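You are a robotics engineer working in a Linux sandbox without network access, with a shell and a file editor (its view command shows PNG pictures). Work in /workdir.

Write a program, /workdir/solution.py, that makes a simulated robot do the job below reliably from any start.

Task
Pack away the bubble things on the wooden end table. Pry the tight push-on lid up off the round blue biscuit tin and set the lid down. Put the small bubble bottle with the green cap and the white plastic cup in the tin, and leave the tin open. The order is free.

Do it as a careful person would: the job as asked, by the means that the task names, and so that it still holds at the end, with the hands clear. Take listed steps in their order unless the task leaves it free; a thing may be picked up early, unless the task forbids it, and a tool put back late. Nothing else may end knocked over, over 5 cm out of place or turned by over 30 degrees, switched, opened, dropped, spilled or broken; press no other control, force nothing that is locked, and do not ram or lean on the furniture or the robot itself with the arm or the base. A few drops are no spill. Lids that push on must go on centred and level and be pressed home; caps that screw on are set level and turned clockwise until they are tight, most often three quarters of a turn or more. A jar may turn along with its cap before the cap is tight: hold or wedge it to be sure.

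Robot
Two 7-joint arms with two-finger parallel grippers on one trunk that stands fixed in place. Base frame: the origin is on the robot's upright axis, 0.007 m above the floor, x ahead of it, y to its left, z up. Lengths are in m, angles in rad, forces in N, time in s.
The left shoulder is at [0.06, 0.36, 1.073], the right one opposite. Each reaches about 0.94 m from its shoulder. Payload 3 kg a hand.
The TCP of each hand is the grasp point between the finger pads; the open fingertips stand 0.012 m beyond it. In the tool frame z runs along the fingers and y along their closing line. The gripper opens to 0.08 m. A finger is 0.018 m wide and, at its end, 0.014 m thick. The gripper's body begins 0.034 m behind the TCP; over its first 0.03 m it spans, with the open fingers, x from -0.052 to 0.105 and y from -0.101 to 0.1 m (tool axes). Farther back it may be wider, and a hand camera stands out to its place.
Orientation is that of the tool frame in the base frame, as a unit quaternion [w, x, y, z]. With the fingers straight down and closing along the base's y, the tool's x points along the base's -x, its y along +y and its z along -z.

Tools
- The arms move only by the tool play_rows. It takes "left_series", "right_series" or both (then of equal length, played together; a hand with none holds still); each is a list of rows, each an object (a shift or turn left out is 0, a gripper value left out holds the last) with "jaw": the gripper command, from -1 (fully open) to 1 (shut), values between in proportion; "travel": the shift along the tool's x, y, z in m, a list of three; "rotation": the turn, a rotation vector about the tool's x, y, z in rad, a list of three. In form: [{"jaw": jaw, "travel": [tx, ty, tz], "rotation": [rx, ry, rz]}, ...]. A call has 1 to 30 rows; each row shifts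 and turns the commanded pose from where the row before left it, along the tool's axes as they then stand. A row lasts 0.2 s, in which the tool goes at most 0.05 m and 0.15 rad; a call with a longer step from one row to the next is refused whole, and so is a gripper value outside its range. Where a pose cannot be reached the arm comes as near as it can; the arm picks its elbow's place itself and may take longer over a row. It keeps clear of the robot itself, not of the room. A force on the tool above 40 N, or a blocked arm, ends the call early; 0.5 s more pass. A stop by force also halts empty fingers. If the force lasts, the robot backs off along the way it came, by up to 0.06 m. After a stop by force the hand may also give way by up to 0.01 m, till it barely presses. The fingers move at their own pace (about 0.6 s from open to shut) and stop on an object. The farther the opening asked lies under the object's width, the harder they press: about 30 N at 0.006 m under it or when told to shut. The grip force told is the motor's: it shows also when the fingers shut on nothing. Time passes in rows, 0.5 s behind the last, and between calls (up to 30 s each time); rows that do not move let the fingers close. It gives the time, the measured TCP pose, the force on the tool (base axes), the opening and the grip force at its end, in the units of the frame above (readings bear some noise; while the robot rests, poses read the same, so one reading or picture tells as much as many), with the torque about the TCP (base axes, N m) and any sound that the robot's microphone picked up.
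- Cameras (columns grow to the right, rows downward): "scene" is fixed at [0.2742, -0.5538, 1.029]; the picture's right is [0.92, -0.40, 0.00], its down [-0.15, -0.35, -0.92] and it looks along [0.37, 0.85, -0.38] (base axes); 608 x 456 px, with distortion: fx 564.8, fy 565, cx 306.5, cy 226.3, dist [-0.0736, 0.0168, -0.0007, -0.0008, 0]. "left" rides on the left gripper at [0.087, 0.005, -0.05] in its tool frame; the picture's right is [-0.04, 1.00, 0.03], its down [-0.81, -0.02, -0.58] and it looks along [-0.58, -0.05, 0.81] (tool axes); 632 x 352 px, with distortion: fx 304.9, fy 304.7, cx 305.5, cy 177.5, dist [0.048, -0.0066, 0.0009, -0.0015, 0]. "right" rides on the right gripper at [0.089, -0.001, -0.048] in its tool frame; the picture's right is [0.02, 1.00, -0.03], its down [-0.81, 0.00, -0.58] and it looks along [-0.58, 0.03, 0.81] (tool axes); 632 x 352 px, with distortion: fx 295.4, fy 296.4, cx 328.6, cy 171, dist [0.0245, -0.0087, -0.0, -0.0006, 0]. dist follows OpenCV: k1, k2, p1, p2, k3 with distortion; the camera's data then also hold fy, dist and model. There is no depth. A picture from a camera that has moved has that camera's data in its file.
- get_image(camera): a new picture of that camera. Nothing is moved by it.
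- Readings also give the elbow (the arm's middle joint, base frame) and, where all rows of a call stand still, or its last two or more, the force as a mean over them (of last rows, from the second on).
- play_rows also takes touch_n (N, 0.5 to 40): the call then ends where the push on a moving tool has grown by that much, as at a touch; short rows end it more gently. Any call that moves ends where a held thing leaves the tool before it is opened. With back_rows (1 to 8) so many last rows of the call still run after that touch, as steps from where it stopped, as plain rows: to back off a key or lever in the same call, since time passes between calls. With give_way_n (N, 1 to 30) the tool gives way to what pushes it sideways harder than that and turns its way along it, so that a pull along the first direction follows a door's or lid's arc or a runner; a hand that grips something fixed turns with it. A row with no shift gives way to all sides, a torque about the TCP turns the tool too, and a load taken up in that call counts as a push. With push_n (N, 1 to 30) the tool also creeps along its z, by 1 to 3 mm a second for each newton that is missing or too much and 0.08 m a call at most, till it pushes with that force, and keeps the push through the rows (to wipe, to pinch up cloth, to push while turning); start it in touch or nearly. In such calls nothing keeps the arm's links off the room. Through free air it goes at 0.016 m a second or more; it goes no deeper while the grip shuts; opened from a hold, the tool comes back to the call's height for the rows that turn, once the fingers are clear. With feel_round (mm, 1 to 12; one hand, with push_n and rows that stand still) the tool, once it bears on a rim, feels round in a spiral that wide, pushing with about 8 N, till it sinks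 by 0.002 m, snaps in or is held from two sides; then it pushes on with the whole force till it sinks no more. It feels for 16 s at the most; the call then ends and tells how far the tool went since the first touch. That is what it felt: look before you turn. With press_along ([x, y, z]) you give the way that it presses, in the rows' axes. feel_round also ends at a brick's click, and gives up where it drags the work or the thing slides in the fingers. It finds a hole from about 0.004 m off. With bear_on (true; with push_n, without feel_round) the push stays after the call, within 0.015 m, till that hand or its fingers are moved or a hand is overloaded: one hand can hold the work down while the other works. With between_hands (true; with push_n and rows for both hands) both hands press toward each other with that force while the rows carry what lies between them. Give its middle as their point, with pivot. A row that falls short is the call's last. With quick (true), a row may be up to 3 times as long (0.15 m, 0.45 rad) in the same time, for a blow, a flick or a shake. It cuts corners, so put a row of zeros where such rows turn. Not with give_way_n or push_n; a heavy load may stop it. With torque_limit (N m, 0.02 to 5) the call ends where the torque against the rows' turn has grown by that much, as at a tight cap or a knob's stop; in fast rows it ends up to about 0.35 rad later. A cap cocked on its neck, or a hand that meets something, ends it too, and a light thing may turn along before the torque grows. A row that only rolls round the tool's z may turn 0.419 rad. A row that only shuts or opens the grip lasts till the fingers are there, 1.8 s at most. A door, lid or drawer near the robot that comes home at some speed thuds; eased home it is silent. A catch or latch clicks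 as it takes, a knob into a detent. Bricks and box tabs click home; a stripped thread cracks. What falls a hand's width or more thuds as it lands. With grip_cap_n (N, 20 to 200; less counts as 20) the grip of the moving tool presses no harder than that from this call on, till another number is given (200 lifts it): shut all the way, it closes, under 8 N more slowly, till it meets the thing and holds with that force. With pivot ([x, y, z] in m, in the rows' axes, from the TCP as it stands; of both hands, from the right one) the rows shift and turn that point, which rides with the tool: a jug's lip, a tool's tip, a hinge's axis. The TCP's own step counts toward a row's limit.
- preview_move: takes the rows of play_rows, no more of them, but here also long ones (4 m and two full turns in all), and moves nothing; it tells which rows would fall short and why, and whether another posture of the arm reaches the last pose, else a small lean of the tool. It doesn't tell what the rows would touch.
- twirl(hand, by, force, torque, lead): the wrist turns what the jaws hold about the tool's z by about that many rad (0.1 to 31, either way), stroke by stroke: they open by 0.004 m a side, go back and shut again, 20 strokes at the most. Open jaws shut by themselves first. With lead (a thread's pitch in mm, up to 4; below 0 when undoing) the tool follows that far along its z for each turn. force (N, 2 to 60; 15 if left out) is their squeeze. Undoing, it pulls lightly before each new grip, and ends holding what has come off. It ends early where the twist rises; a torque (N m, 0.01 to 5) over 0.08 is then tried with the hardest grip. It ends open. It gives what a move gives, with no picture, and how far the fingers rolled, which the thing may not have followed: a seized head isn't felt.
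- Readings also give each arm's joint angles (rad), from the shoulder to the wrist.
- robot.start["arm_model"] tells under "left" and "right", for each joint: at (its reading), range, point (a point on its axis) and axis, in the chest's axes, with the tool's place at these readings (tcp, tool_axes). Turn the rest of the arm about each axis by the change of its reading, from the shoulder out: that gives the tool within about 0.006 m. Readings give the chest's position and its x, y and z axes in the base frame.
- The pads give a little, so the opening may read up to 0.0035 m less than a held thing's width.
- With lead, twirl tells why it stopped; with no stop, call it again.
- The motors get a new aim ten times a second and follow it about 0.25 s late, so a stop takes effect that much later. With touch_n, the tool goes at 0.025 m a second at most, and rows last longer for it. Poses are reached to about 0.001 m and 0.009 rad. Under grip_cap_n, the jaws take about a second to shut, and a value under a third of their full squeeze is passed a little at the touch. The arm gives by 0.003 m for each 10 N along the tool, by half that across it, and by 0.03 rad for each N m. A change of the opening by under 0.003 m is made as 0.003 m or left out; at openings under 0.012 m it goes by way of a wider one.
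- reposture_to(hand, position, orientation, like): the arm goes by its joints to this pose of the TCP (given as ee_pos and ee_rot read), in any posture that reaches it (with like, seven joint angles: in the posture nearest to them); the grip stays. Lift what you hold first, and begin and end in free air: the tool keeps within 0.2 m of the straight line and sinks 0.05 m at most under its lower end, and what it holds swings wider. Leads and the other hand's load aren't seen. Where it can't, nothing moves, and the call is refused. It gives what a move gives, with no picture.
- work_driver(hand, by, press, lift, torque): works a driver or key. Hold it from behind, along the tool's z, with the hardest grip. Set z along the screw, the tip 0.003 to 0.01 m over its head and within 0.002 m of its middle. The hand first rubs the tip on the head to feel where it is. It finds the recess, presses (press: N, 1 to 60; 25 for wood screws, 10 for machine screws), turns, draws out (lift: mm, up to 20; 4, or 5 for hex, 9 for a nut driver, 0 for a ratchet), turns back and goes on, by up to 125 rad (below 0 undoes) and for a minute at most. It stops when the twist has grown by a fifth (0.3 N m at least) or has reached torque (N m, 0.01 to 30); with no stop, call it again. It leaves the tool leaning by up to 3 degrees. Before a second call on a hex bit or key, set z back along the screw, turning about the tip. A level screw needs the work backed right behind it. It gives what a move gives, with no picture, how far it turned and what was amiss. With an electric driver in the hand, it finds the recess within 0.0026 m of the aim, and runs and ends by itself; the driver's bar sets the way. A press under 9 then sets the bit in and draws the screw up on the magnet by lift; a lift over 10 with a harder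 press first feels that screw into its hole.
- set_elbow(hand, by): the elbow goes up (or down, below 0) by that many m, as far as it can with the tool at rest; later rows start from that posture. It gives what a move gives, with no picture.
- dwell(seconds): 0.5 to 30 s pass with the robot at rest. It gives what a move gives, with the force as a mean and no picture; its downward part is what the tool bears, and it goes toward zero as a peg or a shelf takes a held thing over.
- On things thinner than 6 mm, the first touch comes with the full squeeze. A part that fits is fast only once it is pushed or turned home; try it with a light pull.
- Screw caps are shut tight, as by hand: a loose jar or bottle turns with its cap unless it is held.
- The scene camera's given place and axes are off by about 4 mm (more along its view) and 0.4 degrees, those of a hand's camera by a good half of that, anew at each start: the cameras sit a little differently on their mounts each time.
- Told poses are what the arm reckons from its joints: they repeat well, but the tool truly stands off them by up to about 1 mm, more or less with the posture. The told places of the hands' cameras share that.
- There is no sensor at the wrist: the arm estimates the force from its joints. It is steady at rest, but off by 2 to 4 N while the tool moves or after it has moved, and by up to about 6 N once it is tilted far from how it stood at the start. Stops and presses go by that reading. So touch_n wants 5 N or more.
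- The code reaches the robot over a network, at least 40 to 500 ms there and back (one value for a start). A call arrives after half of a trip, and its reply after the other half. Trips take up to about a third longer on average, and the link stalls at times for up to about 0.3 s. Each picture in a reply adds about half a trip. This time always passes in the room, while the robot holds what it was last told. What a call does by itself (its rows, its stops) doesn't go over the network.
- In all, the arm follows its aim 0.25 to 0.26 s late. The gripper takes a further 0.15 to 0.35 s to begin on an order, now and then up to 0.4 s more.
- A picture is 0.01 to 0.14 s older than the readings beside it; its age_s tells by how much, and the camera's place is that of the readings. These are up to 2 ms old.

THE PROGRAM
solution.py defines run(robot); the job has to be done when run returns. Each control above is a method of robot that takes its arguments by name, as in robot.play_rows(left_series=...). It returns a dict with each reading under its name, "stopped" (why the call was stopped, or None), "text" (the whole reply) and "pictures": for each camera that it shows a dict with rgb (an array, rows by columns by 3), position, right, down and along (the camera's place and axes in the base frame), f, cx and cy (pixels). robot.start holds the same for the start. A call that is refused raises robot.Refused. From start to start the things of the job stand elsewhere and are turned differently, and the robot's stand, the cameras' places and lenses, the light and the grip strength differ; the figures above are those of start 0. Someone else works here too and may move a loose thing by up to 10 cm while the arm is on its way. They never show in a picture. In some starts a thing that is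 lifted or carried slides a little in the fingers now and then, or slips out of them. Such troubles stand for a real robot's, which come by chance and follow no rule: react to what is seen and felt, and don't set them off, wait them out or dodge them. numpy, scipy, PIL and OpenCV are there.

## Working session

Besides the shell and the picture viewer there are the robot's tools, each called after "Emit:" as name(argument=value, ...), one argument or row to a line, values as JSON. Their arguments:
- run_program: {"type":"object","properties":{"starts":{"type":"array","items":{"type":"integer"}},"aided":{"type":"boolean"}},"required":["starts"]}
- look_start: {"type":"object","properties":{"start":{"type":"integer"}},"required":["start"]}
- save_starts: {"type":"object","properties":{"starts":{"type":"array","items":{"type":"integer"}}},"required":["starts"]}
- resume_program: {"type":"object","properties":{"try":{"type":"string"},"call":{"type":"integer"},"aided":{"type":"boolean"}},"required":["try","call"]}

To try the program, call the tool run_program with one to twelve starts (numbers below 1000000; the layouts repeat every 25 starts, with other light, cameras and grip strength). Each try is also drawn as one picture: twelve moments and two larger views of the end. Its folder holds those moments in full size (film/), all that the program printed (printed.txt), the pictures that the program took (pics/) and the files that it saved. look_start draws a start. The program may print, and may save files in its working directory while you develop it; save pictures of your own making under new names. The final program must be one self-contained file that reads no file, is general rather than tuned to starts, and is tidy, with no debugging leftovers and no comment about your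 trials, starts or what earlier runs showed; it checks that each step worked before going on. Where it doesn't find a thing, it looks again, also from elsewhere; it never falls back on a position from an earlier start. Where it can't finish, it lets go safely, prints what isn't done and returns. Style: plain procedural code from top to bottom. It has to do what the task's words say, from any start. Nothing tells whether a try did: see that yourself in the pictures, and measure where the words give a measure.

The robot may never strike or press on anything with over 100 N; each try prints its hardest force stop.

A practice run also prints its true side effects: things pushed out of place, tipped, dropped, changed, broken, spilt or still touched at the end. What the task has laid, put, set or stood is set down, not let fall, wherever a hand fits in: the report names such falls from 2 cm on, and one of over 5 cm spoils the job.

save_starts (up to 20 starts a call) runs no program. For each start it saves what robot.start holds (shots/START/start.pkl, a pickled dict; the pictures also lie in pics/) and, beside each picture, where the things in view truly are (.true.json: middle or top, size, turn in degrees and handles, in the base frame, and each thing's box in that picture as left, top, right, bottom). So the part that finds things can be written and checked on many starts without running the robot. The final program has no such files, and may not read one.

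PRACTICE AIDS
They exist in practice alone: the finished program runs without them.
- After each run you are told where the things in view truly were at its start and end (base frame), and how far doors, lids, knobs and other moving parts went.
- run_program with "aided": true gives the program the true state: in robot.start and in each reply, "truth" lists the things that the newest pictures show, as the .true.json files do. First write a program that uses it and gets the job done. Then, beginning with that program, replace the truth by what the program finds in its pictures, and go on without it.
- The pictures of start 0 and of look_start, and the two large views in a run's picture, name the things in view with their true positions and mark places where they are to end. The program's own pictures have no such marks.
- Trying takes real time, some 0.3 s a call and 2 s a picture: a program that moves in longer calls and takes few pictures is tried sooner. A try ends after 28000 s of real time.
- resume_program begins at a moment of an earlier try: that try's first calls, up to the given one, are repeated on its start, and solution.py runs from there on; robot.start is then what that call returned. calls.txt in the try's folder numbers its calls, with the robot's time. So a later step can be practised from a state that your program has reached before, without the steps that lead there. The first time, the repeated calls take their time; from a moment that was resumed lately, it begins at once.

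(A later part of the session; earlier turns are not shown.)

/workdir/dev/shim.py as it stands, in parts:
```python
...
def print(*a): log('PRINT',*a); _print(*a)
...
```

View /workdir/dev/z.png

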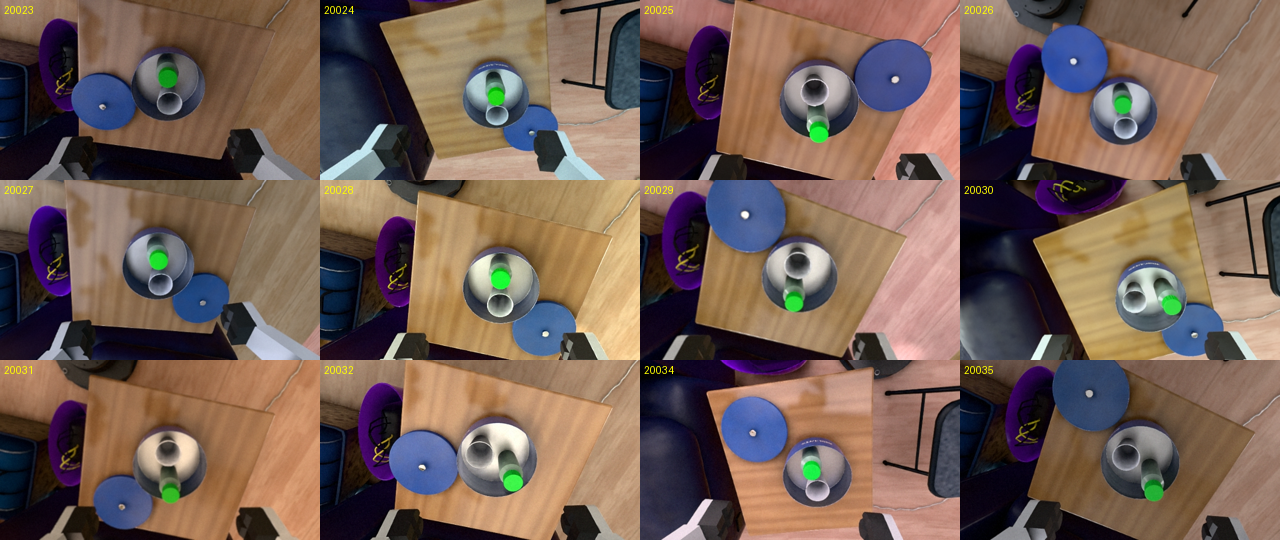

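View /workdir/runs/034_start20025/film.png

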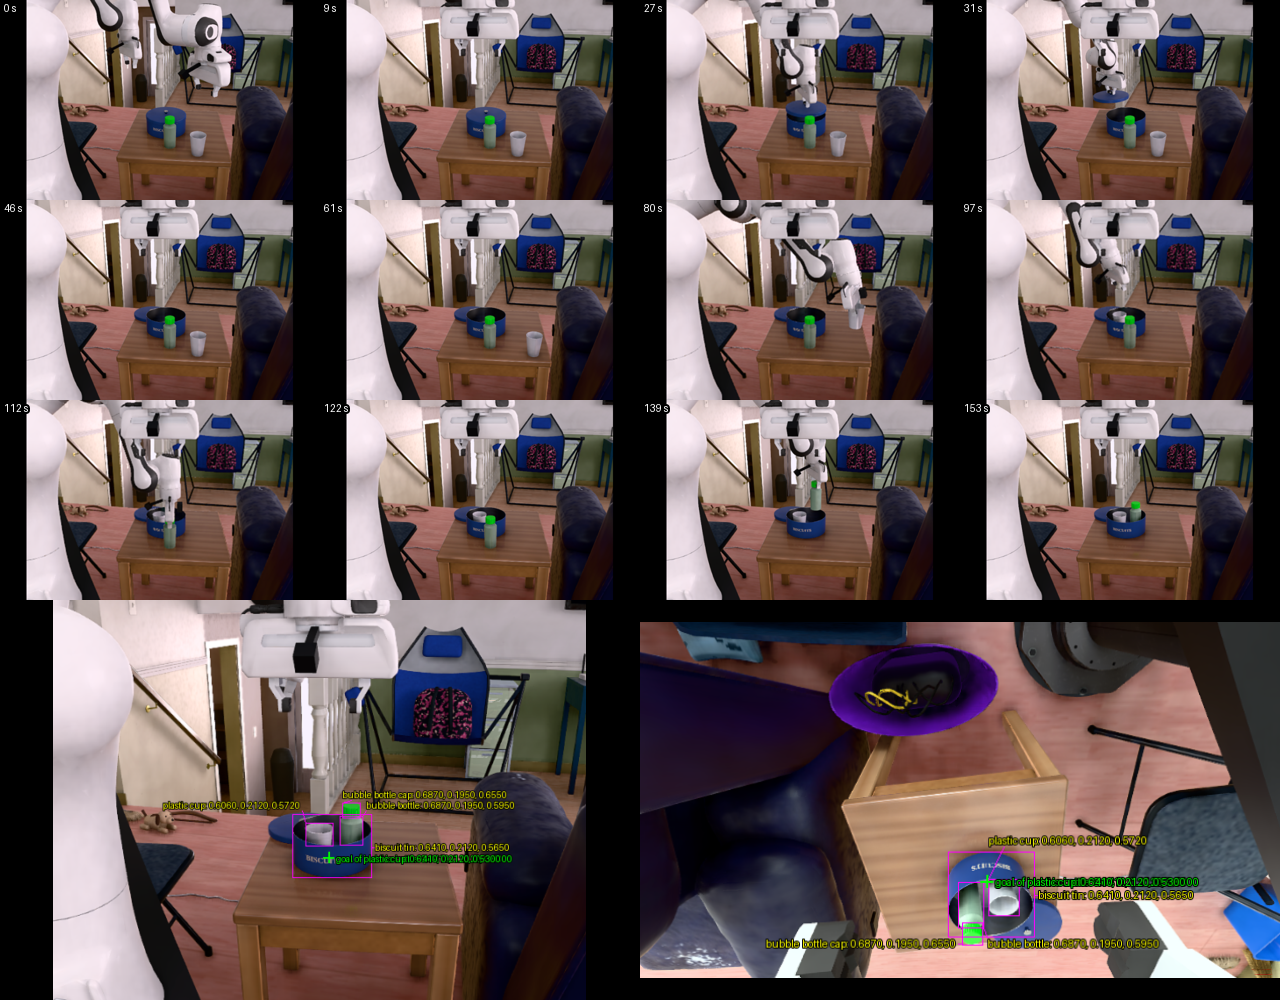

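```bash
cd /workdir && cmp solution.py dev/final_v2.py && echo "same as tested version" && python3 -c "import ast;ast.parse(open('solution.py').read());print('parses')" && wc -l solution.py && (grep -nE "open\(|pickle|np\.load|imread|imwrite|truth|\.save\(" solution.py || echo "no file access, no truth use") && grep -n "^def run\|^import\|^from" solution.py
```

```text
same as tested version
parses
948 solution.py
no file access, no truth use
6:import cv2
7:import numpy as np
8:from scipy.spatial.transform import Rotation
919:def run(robot):
```

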